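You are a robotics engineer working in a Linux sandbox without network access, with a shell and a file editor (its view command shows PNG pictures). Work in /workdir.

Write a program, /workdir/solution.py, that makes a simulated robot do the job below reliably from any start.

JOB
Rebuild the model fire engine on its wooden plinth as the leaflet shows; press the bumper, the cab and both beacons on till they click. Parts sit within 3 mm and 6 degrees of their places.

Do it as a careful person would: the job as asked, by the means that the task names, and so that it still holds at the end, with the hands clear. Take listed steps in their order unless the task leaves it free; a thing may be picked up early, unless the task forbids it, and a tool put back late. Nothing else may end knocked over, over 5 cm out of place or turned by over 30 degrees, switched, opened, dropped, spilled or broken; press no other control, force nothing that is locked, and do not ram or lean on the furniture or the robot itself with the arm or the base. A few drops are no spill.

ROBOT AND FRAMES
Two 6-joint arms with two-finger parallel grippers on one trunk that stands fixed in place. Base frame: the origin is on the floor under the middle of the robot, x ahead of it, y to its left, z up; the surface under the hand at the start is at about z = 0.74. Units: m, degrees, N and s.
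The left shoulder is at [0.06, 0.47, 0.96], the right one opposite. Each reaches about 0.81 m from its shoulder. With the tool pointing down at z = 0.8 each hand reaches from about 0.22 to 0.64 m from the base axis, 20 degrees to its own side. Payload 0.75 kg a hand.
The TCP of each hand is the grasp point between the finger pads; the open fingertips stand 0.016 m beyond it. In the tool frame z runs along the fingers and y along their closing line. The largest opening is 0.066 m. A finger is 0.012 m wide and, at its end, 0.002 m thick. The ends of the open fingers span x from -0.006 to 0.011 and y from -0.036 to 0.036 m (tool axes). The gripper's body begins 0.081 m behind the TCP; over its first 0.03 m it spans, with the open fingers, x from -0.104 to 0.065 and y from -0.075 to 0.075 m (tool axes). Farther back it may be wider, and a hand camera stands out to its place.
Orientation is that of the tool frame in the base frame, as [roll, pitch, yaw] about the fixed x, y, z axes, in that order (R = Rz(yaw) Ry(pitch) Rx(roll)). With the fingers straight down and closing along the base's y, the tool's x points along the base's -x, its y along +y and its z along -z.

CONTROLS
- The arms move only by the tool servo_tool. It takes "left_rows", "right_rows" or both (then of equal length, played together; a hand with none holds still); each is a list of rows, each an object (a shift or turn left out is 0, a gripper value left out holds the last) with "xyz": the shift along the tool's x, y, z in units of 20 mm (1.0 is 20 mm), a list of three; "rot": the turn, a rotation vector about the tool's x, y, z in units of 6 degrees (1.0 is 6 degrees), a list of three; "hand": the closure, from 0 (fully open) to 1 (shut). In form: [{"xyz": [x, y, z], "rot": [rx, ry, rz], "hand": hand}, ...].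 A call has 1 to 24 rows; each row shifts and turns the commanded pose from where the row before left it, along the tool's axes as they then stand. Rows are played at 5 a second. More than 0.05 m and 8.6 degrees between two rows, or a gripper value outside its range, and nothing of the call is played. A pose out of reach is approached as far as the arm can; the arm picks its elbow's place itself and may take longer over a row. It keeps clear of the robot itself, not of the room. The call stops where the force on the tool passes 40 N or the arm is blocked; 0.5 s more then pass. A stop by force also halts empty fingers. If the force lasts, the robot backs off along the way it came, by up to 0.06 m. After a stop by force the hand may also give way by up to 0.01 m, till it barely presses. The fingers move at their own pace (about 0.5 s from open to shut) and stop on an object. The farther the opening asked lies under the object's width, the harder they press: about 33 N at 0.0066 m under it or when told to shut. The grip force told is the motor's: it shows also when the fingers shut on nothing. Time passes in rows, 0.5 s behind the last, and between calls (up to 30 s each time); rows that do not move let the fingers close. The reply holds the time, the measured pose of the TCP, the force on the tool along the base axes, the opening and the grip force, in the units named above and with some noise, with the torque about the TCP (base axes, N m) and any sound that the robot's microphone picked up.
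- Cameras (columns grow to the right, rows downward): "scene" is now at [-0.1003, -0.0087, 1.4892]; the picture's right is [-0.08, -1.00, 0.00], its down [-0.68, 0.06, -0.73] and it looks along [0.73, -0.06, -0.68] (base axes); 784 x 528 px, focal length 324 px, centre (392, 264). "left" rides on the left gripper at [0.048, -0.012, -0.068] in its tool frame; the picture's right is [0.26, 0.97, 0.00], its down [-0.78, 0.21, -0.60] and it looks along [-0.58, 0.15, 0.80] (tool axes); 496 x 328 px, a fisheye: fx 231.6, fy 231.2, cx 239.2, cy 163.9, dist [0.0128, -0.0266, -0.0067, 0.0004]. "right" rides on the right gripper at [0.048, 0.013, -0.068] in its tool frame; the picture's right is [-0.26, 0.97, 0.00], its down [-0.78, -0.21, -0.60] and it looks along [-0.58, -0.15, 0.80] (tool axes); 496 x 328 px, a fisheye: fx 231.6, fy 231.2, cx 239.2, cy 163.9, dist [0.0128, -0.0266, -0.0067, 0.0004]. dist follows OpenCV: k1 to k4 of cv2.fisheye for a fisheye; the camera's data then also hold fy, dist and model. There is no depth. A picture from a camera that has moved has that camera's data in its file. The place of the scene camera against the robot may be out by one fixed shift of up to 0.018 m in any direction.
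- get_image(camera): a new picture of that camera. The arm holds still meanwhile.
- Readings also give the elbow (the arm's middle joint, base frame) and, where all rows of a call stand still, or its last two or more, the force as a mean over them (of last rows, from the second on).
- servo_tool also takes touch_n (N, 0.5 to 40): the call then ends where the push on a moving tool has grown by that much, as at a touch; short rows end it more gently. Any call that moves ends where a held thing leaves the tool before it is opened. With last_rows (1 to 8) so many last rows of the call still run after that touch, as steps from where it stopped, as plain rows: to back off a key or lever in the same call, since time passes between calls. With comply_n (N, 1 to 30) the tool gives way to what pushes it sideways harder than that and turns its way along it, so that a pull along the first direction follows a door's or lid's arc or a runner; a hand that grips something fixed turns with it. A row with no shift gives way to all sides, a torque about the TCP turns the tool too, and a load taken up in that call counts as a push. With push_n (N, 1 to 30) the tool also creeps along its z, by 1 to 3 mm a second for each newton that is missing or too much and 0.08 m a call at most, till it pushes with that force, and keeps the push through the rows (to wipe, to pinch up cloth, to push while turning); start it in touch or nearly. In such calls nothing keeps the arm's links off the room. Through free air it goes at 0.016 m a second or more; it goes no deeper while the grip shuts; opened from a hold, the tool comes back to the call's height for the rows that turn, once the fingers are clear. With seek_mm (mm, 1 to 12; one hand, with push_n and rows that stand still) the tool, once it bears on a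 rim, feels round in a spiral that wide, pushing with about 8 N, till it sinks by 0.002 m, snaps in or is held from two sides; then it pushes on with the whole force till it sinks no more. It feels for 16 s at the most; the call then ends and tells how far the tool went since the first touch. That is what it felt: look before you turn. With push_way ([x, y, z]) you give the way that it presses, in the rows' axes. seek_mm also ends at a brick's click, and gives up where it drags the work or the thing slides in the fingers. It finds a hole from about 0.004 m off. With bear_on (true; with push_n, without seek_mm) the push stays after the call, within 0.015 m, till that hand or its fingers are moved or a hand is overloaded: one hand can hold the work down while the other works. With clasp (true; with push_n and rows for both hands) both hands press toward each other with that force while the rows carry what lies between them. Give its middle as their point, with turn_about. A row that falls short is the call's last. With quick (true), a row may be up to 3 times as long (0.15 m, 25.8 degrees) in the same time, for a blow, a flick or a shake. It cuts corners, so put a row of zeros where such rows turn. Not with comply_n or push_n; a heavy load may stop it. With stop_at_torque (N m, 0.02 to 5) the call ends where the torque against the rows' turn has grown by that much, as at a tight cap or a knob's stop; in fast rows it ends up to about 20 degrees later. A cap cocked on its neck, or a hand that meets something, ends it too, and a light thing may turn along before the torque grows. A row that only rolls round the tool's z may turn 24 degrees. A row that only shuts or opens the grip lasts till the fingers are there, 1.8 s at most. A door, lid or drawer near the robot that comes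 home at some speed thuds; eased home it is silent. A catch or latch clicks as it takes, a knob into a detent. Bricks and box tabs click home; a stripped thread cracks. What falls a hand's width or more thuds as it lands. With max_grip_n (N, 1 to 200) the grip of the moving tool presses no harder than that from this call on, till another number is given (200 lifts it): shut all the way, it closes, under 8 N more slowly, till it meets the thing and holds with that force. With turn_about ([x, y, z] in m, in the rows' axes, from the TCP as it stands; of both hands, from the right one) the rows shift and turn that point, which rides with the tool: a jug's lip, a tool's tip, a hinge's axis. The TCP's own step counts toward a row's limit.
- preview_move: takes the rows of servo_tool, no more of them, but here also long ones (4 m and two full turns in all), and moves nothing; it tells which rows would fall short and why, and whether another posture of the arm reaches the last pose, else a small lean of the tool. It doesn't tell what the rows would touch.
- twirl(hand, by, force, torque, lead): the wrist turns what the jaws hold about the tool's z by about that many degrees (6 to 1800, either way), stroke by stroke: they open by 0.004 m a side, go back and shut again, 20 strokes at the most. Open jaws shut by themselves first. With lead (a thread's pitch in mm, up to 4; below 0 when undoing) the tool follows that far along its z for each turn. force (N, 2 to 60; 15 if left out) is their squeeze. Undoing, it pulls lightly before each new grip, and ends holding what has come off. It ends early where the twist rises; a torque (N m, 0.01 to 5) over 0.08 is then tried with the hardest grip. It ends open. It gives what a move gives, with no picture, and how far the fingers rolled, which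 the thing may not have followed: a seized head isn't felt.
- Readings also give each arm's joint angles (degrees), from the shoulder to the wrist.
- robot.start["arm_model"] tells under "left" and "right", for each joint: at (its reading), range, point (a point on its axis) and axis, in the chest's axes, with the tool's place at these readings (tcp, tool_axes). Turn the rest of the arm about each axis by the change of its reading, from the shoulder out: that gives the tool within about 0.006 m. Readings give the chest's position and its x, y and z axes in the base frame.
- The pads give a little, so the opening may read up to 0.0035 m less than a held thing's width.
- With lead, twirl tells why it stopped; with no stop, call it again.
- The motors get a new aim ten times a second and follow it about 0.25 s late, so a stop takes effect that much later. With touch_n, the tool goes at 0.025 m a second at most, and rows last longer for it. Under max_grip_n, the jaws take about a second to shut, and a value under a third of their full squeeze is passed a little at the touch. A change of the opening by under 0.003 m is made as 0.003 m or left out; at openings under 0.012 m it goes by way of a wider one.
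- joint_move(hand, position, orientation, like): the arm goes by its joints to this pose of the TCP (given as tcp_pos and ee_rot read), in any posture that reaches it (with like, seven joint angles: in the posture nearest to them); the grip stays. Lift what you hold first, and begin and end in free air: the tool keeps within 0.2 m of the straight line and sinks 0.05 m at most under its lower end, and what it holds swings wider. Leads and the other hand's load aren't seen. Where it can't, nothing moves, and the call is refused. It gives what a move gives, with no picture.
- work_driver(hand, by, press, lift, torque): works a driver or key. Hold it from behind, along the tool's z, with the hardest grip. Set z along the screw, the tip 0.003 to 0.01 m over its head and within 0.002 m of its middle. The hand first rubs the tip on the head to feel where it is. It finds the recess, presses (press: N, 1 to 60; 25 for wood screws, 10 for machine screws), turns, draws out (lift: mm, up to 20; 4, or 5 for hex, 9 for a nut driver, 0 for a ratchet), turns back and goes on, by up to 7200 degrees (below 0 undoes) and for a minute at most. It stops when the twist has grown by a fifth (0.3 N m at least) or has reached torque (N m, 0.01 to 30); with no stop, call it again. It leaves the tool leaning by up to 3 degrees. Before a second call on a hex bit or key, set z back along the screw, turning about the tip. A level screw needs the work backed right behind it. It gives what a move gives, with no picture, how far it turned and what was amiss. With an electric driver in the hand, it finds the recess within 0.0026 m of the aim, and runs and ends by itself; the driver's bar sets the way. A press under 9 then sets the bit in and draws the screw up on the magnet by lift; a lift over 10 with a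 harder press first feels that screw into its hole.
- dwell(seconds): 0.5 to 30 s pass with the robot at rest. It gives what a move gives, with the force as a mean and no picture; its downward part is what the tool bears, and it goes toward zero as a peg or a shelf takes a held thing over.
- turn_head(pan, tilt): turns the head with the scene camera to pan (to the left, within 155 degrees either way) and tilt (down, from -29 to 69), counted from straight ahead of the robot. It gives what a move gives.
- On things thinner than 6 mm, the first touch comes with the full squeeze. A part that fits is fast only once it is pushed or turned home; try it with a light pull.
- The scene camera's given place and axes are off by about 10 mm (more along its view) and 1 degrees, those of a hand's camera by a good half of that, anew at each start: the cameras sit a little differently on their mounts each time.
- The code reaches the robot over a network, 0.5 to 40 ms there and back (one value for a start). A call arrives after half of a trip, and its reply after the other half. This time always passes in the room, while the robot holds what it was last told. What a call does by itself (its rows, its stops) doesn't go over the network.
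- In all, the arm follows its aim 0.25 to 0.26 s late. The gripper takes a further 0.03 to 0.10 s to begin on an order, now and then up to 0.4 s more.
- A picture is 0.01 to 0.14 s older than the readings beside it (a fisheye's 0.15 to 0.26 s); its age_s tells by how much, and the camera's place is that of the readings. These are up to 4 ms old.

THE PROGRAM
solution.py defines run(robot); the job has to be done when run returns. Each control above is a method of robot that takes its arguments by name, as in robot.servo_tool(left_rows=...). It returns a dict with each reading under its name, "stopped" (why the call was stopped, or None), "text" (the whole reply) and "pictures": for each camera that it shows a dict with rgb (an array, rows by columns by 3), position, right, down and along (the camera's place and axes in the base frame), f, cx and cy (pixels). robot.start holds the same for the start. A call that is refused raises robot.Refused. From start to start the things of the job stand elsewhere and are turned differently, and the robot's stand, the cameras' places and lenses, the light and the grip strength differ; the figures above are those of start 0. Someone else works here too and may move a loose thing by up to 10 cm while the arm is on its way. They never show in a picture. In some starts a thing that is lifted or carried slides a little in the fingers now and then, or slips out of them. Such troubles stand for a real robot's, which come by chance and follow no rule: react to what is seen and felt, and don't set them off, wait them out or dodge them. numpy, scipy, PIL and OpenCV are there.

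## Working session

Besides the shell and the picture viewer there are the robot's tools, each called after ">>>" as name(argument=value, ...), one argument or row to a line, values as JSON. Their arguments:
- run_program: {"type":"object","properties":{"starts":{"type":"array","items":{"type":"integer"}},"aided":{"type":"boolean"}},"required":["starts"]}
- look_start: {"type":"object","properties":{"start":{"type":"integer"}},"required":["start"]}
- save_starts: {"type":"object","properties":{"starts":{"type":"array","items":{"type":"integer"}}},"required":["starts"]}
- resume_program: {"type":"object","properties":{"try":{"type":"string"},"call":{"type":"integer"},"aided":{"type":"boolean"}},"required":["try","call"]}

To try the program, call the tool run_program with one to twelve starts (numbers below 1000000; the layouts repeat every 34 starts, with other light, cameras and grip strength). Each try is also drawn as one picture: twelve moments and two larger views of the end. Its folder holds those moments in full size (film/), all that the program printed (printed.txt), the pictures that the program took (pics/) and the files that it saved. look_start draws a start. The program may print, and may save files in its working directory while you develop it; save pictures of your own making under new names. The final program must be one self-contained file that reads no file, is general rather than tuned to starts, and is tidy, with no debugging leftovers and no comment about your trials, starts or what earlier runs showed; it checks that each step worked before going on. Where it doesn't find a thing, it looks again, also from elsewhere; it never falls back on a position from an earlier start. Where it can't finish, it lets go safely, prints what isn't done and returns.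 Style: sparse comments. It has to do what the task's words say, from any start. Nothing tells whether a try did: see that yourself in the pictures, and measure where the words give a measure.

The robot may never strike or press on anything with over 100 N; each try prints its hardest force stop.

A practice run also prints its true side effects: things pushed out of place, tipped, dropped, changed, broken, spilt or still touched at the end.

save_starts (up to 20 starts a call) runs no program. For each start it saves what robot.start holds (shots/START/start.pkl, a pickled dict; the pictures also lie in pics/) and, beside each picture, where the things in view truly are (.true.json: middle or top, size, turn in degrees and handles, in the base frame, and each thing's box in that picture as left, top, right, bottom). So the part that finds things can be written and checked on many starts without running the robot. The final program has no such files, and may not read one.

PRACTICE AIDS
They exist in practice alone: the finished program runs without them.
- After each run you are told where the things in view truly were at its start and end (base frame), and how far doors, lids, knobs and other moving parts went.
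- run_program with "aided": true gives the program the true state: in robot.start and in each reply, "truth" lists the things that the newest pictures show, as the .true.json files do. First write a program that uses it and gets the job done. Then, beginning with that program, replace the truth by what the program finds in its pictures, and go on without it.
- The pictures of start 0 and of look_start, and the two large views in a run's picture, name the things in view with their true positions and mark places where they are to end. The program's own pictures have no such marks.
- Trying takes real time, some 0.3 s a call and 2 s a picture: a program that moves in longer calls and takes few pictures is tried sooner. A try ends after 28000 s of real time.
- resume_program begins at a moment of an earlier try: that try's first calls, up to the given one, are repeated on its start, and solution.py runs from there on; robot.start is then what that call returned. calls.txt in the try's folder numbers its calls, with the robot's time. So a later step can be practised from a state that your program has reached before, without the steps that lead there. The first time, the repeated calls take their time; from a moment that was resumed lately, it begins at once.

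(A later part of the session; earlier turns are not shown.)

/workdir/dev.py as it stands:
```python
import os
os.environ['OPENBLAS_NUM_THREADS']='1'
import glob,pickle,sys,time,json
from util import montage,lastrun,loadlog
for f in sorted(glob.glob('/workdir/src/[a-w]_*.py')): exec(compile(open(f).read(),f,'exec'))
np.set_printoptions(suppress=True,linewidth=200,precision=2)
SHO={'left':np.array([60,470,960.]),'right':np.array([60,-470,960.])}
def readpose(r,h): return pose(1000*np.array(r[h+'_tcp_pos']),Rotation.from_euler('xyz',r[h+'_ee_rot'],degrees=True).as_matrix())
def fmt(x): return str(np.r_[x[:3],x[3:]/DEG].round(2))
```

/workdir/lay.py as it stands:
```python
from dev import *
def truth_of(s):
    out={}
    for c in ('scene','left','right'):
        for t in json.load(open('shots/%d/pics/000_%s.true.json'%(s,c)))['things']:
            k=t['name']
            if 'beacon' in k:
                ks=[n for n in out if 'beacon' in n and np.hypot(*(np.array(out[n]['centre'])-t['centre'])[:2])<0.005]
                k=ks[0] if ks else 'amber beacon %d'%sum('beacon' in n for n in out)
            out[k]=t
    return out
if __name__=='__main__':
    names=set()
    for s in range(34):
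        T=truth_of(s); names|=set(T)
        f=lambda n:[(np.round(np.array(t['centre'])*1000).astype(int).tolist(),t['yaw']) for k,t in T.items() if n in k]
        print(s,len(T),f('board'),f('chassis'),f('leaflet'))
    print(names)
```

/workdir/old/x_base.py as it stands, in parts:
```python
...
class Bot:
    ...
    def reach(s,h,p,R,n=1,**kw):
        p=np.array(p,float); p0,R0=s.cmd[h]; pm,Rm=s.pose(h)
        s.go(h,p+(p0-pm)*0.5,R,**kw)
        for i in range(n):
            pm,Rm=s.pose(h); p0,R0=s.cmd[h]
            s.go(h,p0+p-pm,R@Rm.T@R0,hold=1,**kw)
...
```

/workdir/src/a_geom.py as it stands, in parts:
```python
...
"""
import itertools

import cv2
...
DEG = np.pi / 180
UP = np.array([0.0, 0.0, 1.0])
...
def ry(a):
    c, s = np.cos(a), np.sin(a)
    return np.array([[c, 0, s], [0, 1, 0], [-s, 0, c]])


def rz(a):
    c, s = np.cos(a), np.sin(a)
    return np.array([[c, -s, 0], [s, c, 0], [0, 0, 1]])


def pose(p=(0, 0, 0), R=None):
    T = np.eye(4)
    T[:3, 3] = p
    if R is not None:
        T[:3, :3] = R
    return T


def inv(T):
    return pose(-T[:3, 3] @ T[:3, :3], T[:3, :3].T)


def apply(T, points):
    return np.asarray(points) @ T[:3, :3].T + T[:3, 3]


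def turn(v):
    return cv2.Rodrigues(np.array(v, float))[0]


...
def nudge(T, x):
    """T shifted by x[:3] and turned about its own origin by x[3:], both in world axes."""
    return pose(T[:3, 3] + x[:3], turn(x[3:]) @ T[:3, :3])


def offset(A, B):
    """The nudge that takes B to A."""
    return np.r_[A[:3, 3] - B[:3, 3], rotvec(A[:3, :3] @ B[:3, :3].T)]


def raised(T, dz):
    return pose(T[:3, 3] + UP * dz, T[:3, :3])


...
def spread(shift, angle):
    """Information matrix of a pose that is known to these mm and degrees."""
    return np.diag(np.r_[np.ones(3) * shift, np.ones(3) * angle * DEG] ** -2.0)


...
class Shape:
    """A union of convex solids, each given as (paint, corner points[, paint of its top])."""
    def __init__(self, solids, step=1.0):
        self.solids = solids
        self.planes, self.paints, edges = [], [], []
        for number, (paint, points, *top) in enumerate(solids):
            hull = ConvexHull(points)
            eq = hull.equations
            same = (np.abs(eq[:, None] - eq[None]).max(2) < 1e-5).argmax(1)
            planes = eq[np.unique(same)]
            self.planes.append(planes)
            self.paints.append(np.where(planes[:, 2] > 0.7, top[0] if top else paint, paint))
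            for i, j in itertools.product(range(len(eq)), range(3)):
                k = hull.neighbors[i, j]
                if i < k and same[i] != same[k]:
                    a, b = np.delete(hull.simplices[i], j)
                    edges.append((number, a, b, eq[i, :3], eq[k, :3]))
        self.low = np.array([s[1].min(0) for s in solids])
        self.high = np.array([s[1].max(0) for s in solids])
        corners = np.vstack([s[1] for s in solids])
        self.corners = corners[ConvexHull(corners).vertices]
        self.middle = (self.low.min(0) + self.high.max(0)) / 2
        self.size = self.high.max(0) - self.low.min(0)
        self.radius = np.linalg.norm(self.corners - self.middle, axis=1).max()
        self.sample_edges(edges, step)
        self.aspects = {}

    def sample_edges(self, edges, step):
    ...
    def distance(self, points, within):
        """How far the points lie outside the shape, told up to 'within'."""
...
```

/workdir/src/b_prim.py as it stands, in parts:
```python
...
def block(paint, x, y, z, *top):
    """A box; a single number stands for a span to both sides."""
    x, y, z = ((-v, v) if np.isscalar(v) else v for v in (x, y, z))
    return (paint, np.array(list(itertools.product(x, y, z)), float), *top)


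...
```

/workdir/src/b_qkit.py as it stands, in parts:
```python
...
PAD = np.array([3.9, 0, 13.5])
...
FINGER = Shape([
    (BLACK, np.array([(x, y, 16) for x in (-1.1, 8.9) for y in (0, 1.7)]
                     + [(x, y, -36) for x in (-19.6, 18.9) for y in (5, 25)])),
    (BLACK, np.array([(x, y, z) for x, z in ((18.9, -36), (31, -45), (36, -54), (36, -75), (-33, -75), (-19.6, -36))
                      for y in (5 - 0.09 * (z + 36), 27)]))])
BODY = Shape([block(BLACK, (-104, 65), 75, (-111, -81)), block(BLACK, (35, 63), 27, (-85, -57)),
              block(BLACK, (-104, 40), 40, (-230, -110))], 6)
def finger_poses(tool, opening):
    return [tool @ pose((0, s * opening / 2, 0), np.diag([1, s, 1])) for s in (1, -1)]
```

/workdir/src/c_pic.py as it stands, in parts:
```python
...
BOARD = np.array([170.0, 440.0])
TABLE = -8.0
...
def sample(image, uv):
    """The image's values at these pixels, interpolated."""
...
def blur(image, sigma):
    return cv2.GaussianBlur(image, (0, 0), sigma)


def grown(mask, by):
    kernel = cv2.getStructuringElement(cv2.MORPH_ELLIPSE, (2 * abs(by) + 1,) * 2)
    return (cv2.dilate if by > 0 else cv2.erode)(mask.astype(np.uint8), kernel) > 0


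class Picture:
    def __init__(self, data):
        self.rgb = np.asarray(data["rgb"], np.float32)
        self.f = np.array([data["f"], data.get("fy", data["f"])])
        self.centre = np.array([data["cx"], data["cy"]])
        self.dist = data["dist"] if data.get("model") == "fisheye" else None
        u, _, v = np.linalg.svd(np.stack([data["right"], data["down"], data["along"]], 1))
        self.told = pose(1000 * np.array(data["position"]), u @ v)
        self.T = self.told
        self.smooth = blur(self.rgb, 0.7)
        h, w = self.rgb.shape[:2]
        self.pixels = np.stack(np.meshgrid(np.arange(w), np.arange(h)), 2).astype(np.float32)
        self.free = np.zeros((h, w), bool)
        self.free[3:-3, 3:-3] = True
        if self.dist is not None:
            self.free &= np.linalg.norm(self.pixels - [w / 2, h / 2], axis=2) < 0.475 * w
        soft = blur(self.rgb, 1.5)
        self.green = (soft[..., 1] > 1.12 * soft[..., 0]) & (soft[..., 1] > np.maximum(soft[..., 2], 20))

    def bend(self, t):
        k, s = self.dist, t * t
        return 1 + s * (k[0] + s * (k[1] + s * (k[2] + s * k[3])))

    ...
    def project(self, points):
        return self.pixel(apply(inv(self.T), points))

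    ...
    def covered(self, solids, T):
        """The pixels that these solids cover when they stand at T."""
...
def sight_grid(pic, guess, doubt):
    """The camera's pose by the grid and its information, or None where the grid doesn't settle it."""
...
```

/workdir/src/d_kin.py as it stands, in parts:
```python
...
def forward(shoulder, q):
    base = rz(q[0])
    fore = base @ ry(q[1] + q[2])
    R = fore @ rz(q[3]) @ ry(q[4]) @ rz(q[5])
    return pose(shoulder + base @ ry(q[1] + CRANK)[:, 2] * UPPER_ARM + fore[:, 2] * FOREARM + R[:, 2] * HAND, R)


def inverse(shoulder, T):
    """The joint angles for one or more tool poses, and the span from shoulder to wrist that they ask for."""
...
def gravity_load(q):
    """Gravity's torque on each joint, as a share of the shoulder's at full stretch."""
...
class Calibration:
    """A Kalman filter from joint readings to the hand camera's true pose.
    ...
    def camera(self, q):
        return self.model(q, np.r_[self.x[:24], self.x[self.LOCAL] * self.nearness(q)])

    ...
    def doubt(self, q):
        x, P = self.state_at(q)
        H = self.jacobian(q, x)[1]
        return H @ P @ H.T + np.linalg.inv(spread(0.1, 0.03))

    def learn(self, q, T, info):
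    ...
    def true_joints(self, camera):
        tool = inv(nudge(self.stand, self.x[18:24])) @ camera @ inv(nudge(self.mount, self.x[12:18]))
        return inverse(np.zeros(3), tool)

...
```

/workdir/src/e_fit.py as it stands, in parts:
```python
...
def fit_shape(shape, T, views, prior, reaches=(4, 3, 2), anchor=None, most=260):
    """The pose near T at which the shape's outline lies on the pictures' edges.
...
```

```bash
cd /workdir; python3 - <<'E'
s=open('/workdir/src/a_geom.py').read()
s=s.replace("import itertools\n","import copy\nimport itertools\n")
s=s.replace("""        self.aspects = {}
""","""        sharp = self.edges[(self.edges[:, 6:9] * self.edges[:, 9:12]).sum(1) < 0.6, :3]
        self.probes = np.vstack([corners, sharp[::2]])
        self.aspects = {}
""")
open('/workdir/src/a_geom.py','w').write(s)
s=open('/workdir/src/c_pic.py').read()
s=s.replace("""        soft = blur(self.rgb, 1.5)
""","""        self.frame = self.free
        soft = blur(self.rgb, 1.5)
""")
s=s.replace("""    def bend(self, t):""","""    def seen_from(self, T, free=None):
        other = copy.copy(self)
        other.T, other.free = T, self.free if free is None else free
        return other

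    def bend(self, t):""")
open('/workdir/src/c_pic.py','w').write(s)
E
cat > src/g_scene.py <<'E'


# What is known of the table

class Thing:
    def __init__(self, shape, T, kind=None):
        self.shape, self.T, self.kind = shape, T, kind
        self.pictures = []

    @property
    def centre(self):
        return apply(self.T, self.shape.middle)


class Scene:
    def __init__(self):
        self.board = Thing(Shape([block(MAT, *BOARD, (TABLE, 0))], 2), pose())
        self.things = [self.board]

    def gap(self, shape, T, skip=(), within=12.0):
        """How far the shape at T is from the table and all on it, told up to 'within'."""
        best = min(apply(T, shape.corners)[:, 2].min() - TABLE, within)
        centre = apply(T, shape.middle)
        for thing in self.things:
            if thing not in skip and np.linalg.norm(thing.centre - centre) < thing.shape.radius + shape.radius + best:
                best = min(best, gap_between(shape, T, thing.shape, thing.T, within))
        return best

    def hand_gap(self, tool, opening, skip=(), within=12.0):
        fingers = min(self.gap(FINGER, T, skip, within) for T in finger_poses(tool, opening))
        return min(fingers, self.gap(BODY, tool, skip, within + 4) - 4)

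    def screens(self, thing, eye):
        """The things that may stand between the eye and this one."""
        sight, out = thing.centre - eye, []
        for other in self.things[1:]:
            t = np.clip((other.centre - eye) @ sight / (sight @ sight), 0, 1)
            if other is not thing and np.linalg.norm(eye + t * sight - other.centre) < other.shape.radius + thing.shape.radius:
                out.append((other.shape, other.T))
        return out

    def fit(self, thing, pictures, prior, **options):
        views = [(pic, np.eye(4), self.screens(thing, pic.T[:3, 3])) for pic in pictures]
        return fit_shape(thing.shape, thing.T, views, prior, **options)


def gap_between(a, A, b, B, within):
    relative = inv(B) @ A
    return min(b.distance(apply(relative, a.probes), within).min(), a.distance(apply(inv(relative), b.probes), within).min())


def find_board(pic):
    """The board's pose in the base frame, roughly, from the head's picture."""
    step, top = 4.0, 748.0
    x, y = np.meshgrid(np.arange(-100, 1000, step), np.arange(-800, 800, step))
    bright = blur(pic.rgb, 1.0).sum(2) > 1.5 * np.median(pic.rgb.sum(2)[pic.green]) if pic.green.any() else pic.green
    merit = np.where(pic.green, 1, np.where(bright, -0.7, 0)).astype(np.float32) * pic.free
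    found = []
    for yaw in np.arange(-20, 20.1, 0.5) * DEG:
        cells = sample(merit, pic.project(np.stack([x, y, np.full_like(x, top)], 2) @ rz(yaw).T))
        cover = cv2.blur(cells, tuple(int(n) for n in 2 * BOARD / step), borderType=cv2.BORDER_CONSTANT)
        best = cover > cover.max() - 0.002
        found.append((cover.max(), pose(rz(yaw) @ [x[best].mean(), y[best].mean(), top], rz(yaw))))
    cover, T = max(found, key=lambda pair: pair[0])
    return T if cover > 0.35 else None
E
cat > src/h_arm.py <<'E'


# Moving an arm

OPEN = 66.0
LOWEST, HIGHEST = np.array([[-100, -95, 12, -160, 18, -165], [100, 65, 170, 160, 120, 165]]) * DEG


def sag(q):
    return (np.array([0, 1.3 * gravity_load(q)[1], 0.65, 0, 0, 0])) * DEG


def stiction(q):
    return np.array([0.17, 0.2 + 0.65 * abs(gravity_load(q)[1]), 0.3, 0.2, 0.2, 0.2]) * DEG


class Arm:
    """One arm. Its poses are the gripper's true ones in the world frame."""

    def __init__(self, robot, side, world_from_base, scene):
        self.robot, self.side, self.scene = robot, side, scene
        self.outward = 1 if side == "left" else -1
        self.shoulder = np.array([60, 470 * self.outward, 960.0])
        self.read(robot.start)
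        self.mount = inv(self.reading) @ Picture(robot.start["pictures"][side]).told
        self.cal = Calibration(self.shoulder, self.mount, world_from_base)
        self.trim, self.told = np.zeros(6), None
        self.opening, self.load, self.finger_margin = OPEN, None, None

    def read(self, reply):
        turned = Rotation.from_euler("xyz", reply[self.side + "_ee_rot"], degrees=True).as_matrix()
        self.reading = pose(1000 * np.array(reply[self.side + "_tcp_pos"]), turned)
        self.q = inverse(self.shoulder, self.reading)[0]
        self.width = 1000 * reply[self.side + "_gripper_width"]
        self.reply = reply

    @property
    def tool(self):
        return self.cal.camera(self.q) @ inv(self.mount)

    def joints(self, tool):
        return self.cal.joints(tool @ self.mount)

    def strain(self, tools):
        """How awkward these tool poses are; infinite where out of reach."""
        q, span = self.cal.true_joints(tools @ self.mount)
        q = q - self.cal.x[:6]
        lean = np.arccos(np.clip(-tools[..., 2, 2], -1, 1))
        cost = ((lean / (30 * DEG)) ** 2 + (np.maximum(span - 540, 0) / 35) ** 2 + 0.3 * (q[..., 5] / np.pi) ** 2
                + (np.maximum(np.maximum(LOWEST - q, q - HIGHEST) / (15 * DEG) + 1, 0) ** 2).sum(-1))
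        return np.where(((q > LOWEST) & (q < HIGHEST)).all(-1) & (span < 594), cost, np.inf)

    def jump(self, q):
        """Goes by the joints to these readings; this also makes the commanded pose known."""
        self.told = forward(self.shoulder, q - sag(q))
        angles = Rotation.from_matrix(self.told[:3, :3]).as_euler("xyz", degrees=True)
        self.read(self.robot.joint_move(hand=self.side, position=(self.told[:3, 3] / 1000).tolist(), orientation=angles.tolist()))

    def play(self, commands, **options):
        """Commands these joint angles in turn. False if the robot stopped short."""
        rows = []
        for q in commands:
            goal = forward(self.shoulder, q)
            whole = offset(goal, self.told)
            count = int(max(np.linalg.norm(whole[:3]) / 48, np.linalg.norm(whole[3:]) / (8.3 * DEG))) + 1
            for _ in range(count):
                step = whole.reshape(2, 3) @ self.told[:3, :3] / count
                rows.append({"xyz": (step[0] / 20).tolist(), "rot": (step[1] / (6 * DEG)).tolist()})
                self.told = nudge(self.told, whole / count)
        return all(self.send(rows[i:i + 24], **options) for i in range(0, len(rows), 24))

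    def send(self, rows, **options):
        self.read(self.robot.servo_tool(**{self.side + "_rows": rows}, **options))
        if self.reply["stopped"]:
            self.told = self.reading
        return not self.reply["stopped"]

    def grip(self, opening, **options):
        self.opening = opening
        return self.send([{"hand": 1 - opening / OPEN}, {}], **options)

    def glide(self, corners, pace=35.0, rest=1):
        """Runs through these poses on straight legs, easing into each."""
        commands, start, q0 = [], self.tool, self.q
        for corner in corners:
            q1 = self.joints(corner)
            count = int(1.3 * max(np.linalg.norm((corner - start)[:3, 3]) / pace, np.abs(q1 - q0).max() / (8 * DEG))) + 1
            for u in np.arange(1, count + 1) / count:
                q = self.joints(self.between(start, corner, 0.5 * u + 0.25 * (1 - np.cos(np.pi * u))))
                commands.append(q - sag(q) + self.trim + np.clip((q1 - q0) / DEG, -1, 1) * stiction(q))
            start, q0 = corner, q1
        return self.play(commands + commands[-1:] * rest)

    def between(self, a, b, u):
        q = self.joints(a) * (1 - u) + self.joints(b) * u
        return pose(a[:3, 3] * (1 - u) + b[:3, 3] * u, (self.cal.camera(q) @ inv(self.mount))[:3, :3])

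    def room(self, tool):
        skip = [self.load.thing] if self.load else []
        gap = self.scene.hand_gap(tool, self.width, skip, 20)
        return min(gap, self.scene.gap(self.load.thing.shape, tool @ self.load.place, skip, 20)) if self.load else gap

    def clear(self, a, b, margin):
        count = int(max(np.linalg.norm((b - a)[:3, 3]) / 15, np.abs(self.joints(b) - self.joints(a)).max() / (7 * DEG))) + 2
        return all(self.room(self.between(a, b, u)) > margin for u in np.linspace(0, 1, count))

    def route(self, start, goal):
        """Up, across at the lowest height that is free, and down."""
        for height in max(start[2, 3], goal[2, 3]) + np.arange(0, 180, 20):
            a, b = raised(start, height - start[2, 3]), raised(goal, height - goal[2, 3])
            if self.clear(a, b, 16) and self.clear(start, a, min(self.room(start) - 2, 4)) and self.clear(b, goal, min(self.room(goal) - 2, 4)):
                return [a, b, goal]
        return None

    def travel(self, goal):
        start = self.tool
        corners = self.route(start, goal)
        if corners is None:
            hub = pose((-60, 250 * self.outward, 200), ry(np.pi))
            legs = self.route(start, hub), self.route(hub, goal)
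            if None in legs:
                raise Trouble("no free way for the %s hand" % self.side)
            corners = legs[0] + legs[1]
        corners = [c for c, last in zip(corners, [start] + corners) if np.abs(c - last).max() > 1e-3] or [goal]
        return self.glide(corners)

    def step(self, goal, point=PAD, learn=True):
        """One small move toward the goal against the joints' friction. The big joints make up for the wrist."""
        q = self.joints(goal)
        moves = np.abs(q - self.q) > np.array([0, 0, 0, 0.3, 0.3, 0.25]) * DEG
        q = np.where(moves, q, self.q)

        def tip(joints):
            return apply(self.cal.camera(joints) @ inv(self.mount), point)

        J = np.array([tip(q + d) - tip(q) for d in np.eye(6)[:3] * 1e-4]).T * 1e4
        q[:3] += np.linalg.solve(J, apply(goal, point) - tip(q))
        moves[:3] = np.abs(q - self.q)[:3] * np.linalg.norm(J, axis=0) > 0.25
        going = self.play([q - sag(q) + self.trim + moves * np.sign(q - self.q) * stiction(q)])
        if learn:
            self.trim = np.clip(self.trim + moves * np.clip(0.6 * (q - self.q), -0.3 * DEG, 0.3 * DEG), -DEG, DEG)
        return going

    def miss(self, goal, point=PAD):
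        return apply(self.tool, point) - apply(goal, point)

    def settle(self, goal, point=PAD, within=0.6, tries=10):
        for _ in range(tries):
            miss = self.miss(goal, point)
            if np.hypot(*miss[:2]) < within and abs(miss[2]) < 1.5 * within and np.linalg.norm(offset(self.tool, goal)[3:]) < 0.7 * DEG:
                return True
            self.step(goal, point)
        return False

    def look(self):
        pic = Picture(self.robot.get_image(camera=self.side)["pictures"][self.side])
        sight = sight_grid(pic, self.cal.camera(self.q), self.cal.doubt(self.q))
        if sight:
            self.cal.learn(self.q, *sight)
        pic.T, pic.sure, pic.q, pic.opening = self.cal.camera(self.q), bool(sight), self.q, self.width
        if self.finger_margin:
            self.mask_fingers(pic)
        return pic

    def mask_fingers(self, pic):
        for T in finger_poses(pic.T @ inv(self.mount), pic.opening):
            pic.free = (pic.free & ~grown(pic.covered(FINGER.solids[:1], T), self.finger_margin)
                        & ~grown(pic.covered(FINGER.solids[1:], T), 2 * self.finger_margin))

    def fit_fingers(self, pictures):
        """Finds how the camera sits against the fingers."""
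        guess = inv(nudge(self.cal.mount, self.cal.x[12:18]))
        views = []
        for pic in pictures:
            tips = pic.seen_from(np.eye(4))
            for place in finger_poses(np.eye(4), pic.opening):
                cut = [(BLACK, block(BLACK, 25, (-10, 25), (-22, 30))[1])]
                views.append((tips.seen_from(np.eye(4), pic.frame & tips.covered(cut, guess @ place)), place, []))
        tool, _, share = fit_shape(FINGERTIP, guess, views, spread(1.0, 1.0), (14, 10, 7, 5, 3, 2, 2))
        self.mount, self.finger_margin = inv(tool), 3
        return share


class Trouble(Exception):
    """Something didn't go as planned."""
E
python3 - <<'E'
s=open('/workdir/src/b_qkit.py').read()
s=s.replace("BODY = Shape(","FINGERTIP = Shape(FINGER.solids[:1])\nBODY = Shape(")
open('/workdir/src/b_qkit.py','w').write(s)
E
cat > t2.py <<'E'
from lay import *
E=[]
for s in range(34):
    p=Picture(pickle.load(open('shots/%d/start.pkl'%s,'rb'))['pictures']['scene']); ch=truth_of(s)['fire engine chassis']
    R=rz(((ch['yaw']+180)%180-90)*DEG); B=pose(np.r_[ch['centre'][:2],.748]*1000-R@[72,0,0],R)
    t=time.time(); T=find_board(p); E.append(offset(T,B)[[0,1,5]]/[1,1,DEG])
print(np.array(E).round().astype(int).tolist(),time.time()-t)
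E
python3 t2.py
```

```text
[[-17, 8, -1], [-10, 22, 0], [-3, 17, 0], [-5, -3, 2], [5, 66, 0], [-9, -12, -2], [33, 13, 0], [-7, -16, 0], [-4, 3, 0], [-3, -30, -2], [-34, 19, 0], [-5, -9, 1], [-8, 9, 0], [-8, -2, 0], [-33, 1, 1], [-11, -18, 2], [10, 16, 0], [-8, 32, 0], [7, 7, 0], [-12, -10, 0], [-20, -41, 3], [-14, 8, -1], [-18, -9, 0], [-9, 19, 1], [24, 7, -1], [-22, 4, 0], [0, 11, 0], [-10, -9, 0], [-16, -23, 0], [11, -8, 2], [4, 13, -1], [13, 19, 0], [-27, 8, 0], [-14, -2, -1]] 0.6543862819671631
```

```bash
cd /workdir; cat > src/i_plan.py <<'E'


# Choosing a hand and a grasp

class Plan:
    def __init__(self, cost, arm, grasp, width, opening, pick_spin, goal_spin):
        self.cost, self.arm, self.grasp, self.width, self.opening = cost, arm, grasp, width, opening
        self.pick_spin, self.goal_spin = pick_spin, goal_spin


def grasp_strains(arm, kind, T):
    """The arm's strain for each spin and grasp of a part that stands at T."""
    tools = (T @ kind.spins)[:, None] @ kind.grasps
    steep = (tools[..., 2, 2] < -0.35) & (np.abs(tools[..., 2, 1]) < 0.45)
    strains = np.full(steep.shape, np.inf)
    if steep.any():
        lifted = tools[steep] + pose(UP * 35) - np.eye(4)
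        strains[steep] = (arm.strain(tools[steep]) + arm.strain(lifted)) / 2
    return strains


def crowding(scene, thing, T, grasp, opening, least):
    """A cost for how near the hand comes to other things on its way down to this grasp."""
    tool = T @ grasp
    own = min(gap_between(BODY, tool, thing.shape, T, 8) - 4,
              *(gap_between(FINGER, F, thing.shape, T, 8) for F in finger_poses(tool, opening)))
    if own < 1:
        return np.inf
    gap = np.inf
    for dz in (0, 12, 30, 60):
        gap = min(gap, scene.hand_gap(raised(tool, dz), opening, [thing], 5) - min(dz / 10, 2))
        if gap < least:
            return np.inf
    return 0.25 * max(3 - gap, 0) ** 2


def plan_transfer(arms, scene, thing, start, goal, shunned=(), effort=160):
    """The best way to take a thing from start to goal in one grasp, or None."""
    kind, options, best = thing.kind, [], None
    for arm in arms:
        first, second = grasp_strains(arm, kind, start), grasp_strains(arm, kind, goal)
        extra = 0.5 * kind.ranks
        for other, grasp in shunned:
            extra = extra + 3.0 * (other is arm) * (np.abs(kind.grasps - grasp)[:, :3, :3].max((1, 2)) < 0.3)
        bounds = first.min(0) + second.min(0) + extra
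        options += [(bounds[g], arm, g, first[:, g], second[:, g], extra[g]) for g in np.flatnonzero(bounds < np.inf)]
    for bound, arm, g, first, second, extra in sorted(options, key=lambda option: option[0])[:effort]:
        if best and bound >= best.cost:
            break
        grasp, width = kind.grasps[g], kind.widths[g]

        def cheapest(T, strains, openings, least):
            found = (np.inf, None, None)
            for s, (penalty, opening) in itertools.product(np.argsort(strains)[:12], openings):
                if strains[s] + penalty < found[0]:
                    cost = strains[s] + penalty + crowding(scene, thing, T @ kind.spins[s], grasp, opening, least)
                    found = min(found, (cost, kind.spins[s], opening), key=lambda tried: tried[0])
            return found

        down = cheapest(goal, second, [(0, min(width + 5, OPEN))], 0.2)
        if down[0] < np.inf:
            up = cheapest(start, first, [(0, min(max(width + 16, 32), OPEN)), (0.7, min(width + 8, OPEN))], 1.2)
            cost = up[0] + down[0] + extra
            if cost < (best.cost if best else np.inf):
                best = Plan(cost, arm, grasp, width, up[2], up[1], down[1])
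    return best
E
cat > t2.py <<'E'
from lay import *
NAMES={'bumper':'front bumper','headlight panel':'headlight panel','siren':'siren','bell':'brass bell','interior':'cab interior','cab':'fire engine cab','left beacon':'amber beacon 0','right beacon':'amber beacon 1','cradle':'boom cradle','engine cover':'engine cover','ladder':'yellow ladder','locker':'tool locker','turret':'boom turret','main boom':'main boom','basket boom':'basket boom','basket':'rescue basket','chassis':'fire engine chassis'}
class R: pass
def setup(s):
    T=truth_of(s); ch=T['fire engine chassis']; Rz=rz(((ch['yaw']+180)%180-90)*DEG); B=pose(np.r_[ch['centre'][:2],.748]*1000-Rz@[72,0,0],Rz)
    r=R(); r.start=pickle.load(open('shots/%d/start.pkl'%s,'rb')); sc=Scene(); arms=[Arm(r,h,inv(B),sc) for h in ('left','right')]; th={}
    for n,k in [('chassis',CHASSIS)]+[s[:2] for s in STEPS]:
        if NAMES[n] in T:
            t=T[NAMES[n]]; P=inv(B)@pose([*np.array(t['centre'][:2])*1000,748],rz(t['yaw']*DEG))
            if (np.abs(P[:2,3])>BOARD+3).any(): P[2,3]=-8
            th[n]=Thing(k.shape,P,k); sc.things.append(th[n])
    sc.things.append(Thing(Shape([(WHITE,np.array([(235+x,y,z-8) for x,z in ((0,0),(110,280),(200,0)) for y in (-200,200)]))],4),pose()))
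    return sc,arms,th
if __name__=='__main__':
  for s in map(int,sys.argv[1:]):
    sc,arms,th=setup(s); out=[]; t0=time.time()
    for n,k,c,seat in STEPS:
        if n not in th: th[n]=Thing(k.shape,th[c].T@pose(seat),k); sc.things.append(th[n]); continue
        goal=th[c].T@pose(seat); p=plan_transfer(arms,sc,th[n],th[n].T,goal)
        out.append('%s:%s'%(n[:3]+n[-2:],'%s%.0f/%.0f'%(p.arm.side[0],p.cost,np.degrees(np.arccos(-p.grasp[2,2]))) if p else 'NONE')); th[n].T=goal
    print(s,' '.join(out),'%.0fs'%(time.time()-t0),flush=True)
E
(python3 t2.py 0 1 2 3 4 5 6 7 8 &  python3 t2.py 9 10 12 18 21 25 28; wait)
```

```text
0 bumer:l3/0 heael:l3/30 siren:l1/8 belll:l2/15 intor:l2/15 cabab:l2/23 lefon:l1/15 crale:r2/22 enger:r3/30 lader:r1/15 locer:NONE turet:r0/0 maiom:r1/7 basom:r1/15 baset:r0/0 1s
9 bumer:l3/23 heael:l2/23 siren:l4/30 belll:l7/38 intor:l3/23 cabab:l4/30 crale:r7/45 enger:NONE lader:NONE locer:r2/23 turet:r1/15 maiom:r4/22 basom:r4/22 baset:r1/15 2s
10 bumer:l1/8 heael:l1/8 siren:NONE belll:l1/15 intor:l1/15 cabab:l1/23 lefon:l1/15 crale:r0/7 enger:NONE lader:r0/7 locer:r0/0 turet:r0/0 maiom:r0/0 basom:r0/0 baset:r0/7 1s
12 bumer:l2/0 heael:l0/8 siren:l1/8 belll:l1/15 intor:l1/15 cabab:l1/15 lefon:l1/7 crale:r3/23 enger:NONE lader:r3/30 locer:r0/8 turet:r0/0 maiom:r1/15 basom:r1/15 baset:r0/0 1s
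1 bumer:l6/30 heael:NONE belll:l8/45 intor:NONE cabab:l9/52 lefon:l3/30 rigon:l4/38 crale:r7/45 enger:NONE lader:NONE locer:r3/22 turet:r1/15 maiom:r5/38 basom:r5/30 baset:r2/15 3s
18 bumer:l1/8 heael:l2/23 siren:l1/8 belll:l1/15 intor:l2/23 cabab:l2/15 lefon:l1/15 crale:r2/22 enger:NONE lader:r1/15 locer:r0/0 turet:r0/0 maiom:r0/7 basom:r1/7 baset:r0/0 1s
2 bumer:NONE heael:NONE siren:l5/8 belll:l1/15 intor:l1/15 cabab:l2/23 lefon:l1/15 crale:r3/30 enger:NONE lader:r2/23 locer:r1/15 turet:r0/0 maiom:r1/15 basom:r1/15 baset:r0/0 1s
21 bumer:l1/8 heael:l1/8 siren:NONE belll:l1/15 intor:l2/15 cabab:l2/15 lefon:l1/15 crale:r0/8 enger:r3/30 lader:r0/7 locer:r0/0 turet:r0/0 maiom:r0/0 basom:r0/0 baset:r0/0 1s
3 bumer:l1/8 heael:l1/8 belll:l1/15 intor:l1/15 cabab:l1/15 lefon:l0/8 rigon:l1/15 crale:r1/15 enger:NONE lader:r0/7 locer:r1/7 turet:r0/7 maiom:r0/0 basom:r0/0 baset:r0/0 1s
25 bumer:l4/30 heael:NONE siren:l3/23 belll:NONE intor:r3/30 cabab:NONE lefon:l3/30 crale:r1/15 enger:r1/22 lader:r0/7 locer:r0/0 turet:r0/0 maiom:r0/0 basom:r0/0 baset:r0/0 2s
28 bumer:NONE heael:NONE siren:l4/30 intor:r6/38 cabab:NONE lefon:l4/38 rigon:r4/38 crale:r2/23 enger:NONE lader:r2/15 locer:r3/30 turet:r0/0 maiom:r1/7 basom:r1/15 baset:r0/0 2s
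4 bumer:NONE heael:l2/23 siren:NONE belll:l4/30 intor:l3/30 cabab:l3/30 lefon:l2/22 crale:r1/15 enger:NONE lader:r1/15 locer:NONE turet:r0/0 maiom:r0/7 basom:r0/7 baset:r0/0 4s
5 bumer:NONE heael:NONE siren:NONE intor:NONE cabab:NONE lefon:r5/30 rigon:r1/15 crale:r2/30 enger:NONE lader:r3/22 locer:NONE turet:NONE maiom:l4/30 basom:r5/30 baset:NONE 1s
6 bumer:l1/8 heael:NONE siren:l1/8 belll:l1/15 intor:l2/15 cabab:l2/15 lefon:l1/15 crale:r3/30 enger:NONE lader:r2/22 locer:r2/15 turet:r0/0 maiom:r1/15 basom:r1/15 baset:r0/0 2s
7 bumer:l1/8 heael:l5/38 siren:NONE belll:l1/15 intor:l1/15 cabab:l2/23 lefon:l1/15 crale:r2/23 enger:NONE lader:r1/15 locer:NONE turet:r0/0 maiom:r1/0 basom:r1/15 baset:r0/0 3s
8 bumer:l2/0 heael:l2/30 siren:l1/8 belll:l1/15 intor:l1/15 cabab:l2/23 lefon:l1/15 crale:r2/23 enger:NONE lader:r2/23 locer:r0/7 turet:r0/0 maiom:r1/15 basom:r1/15 baset:r0/0 2s
```

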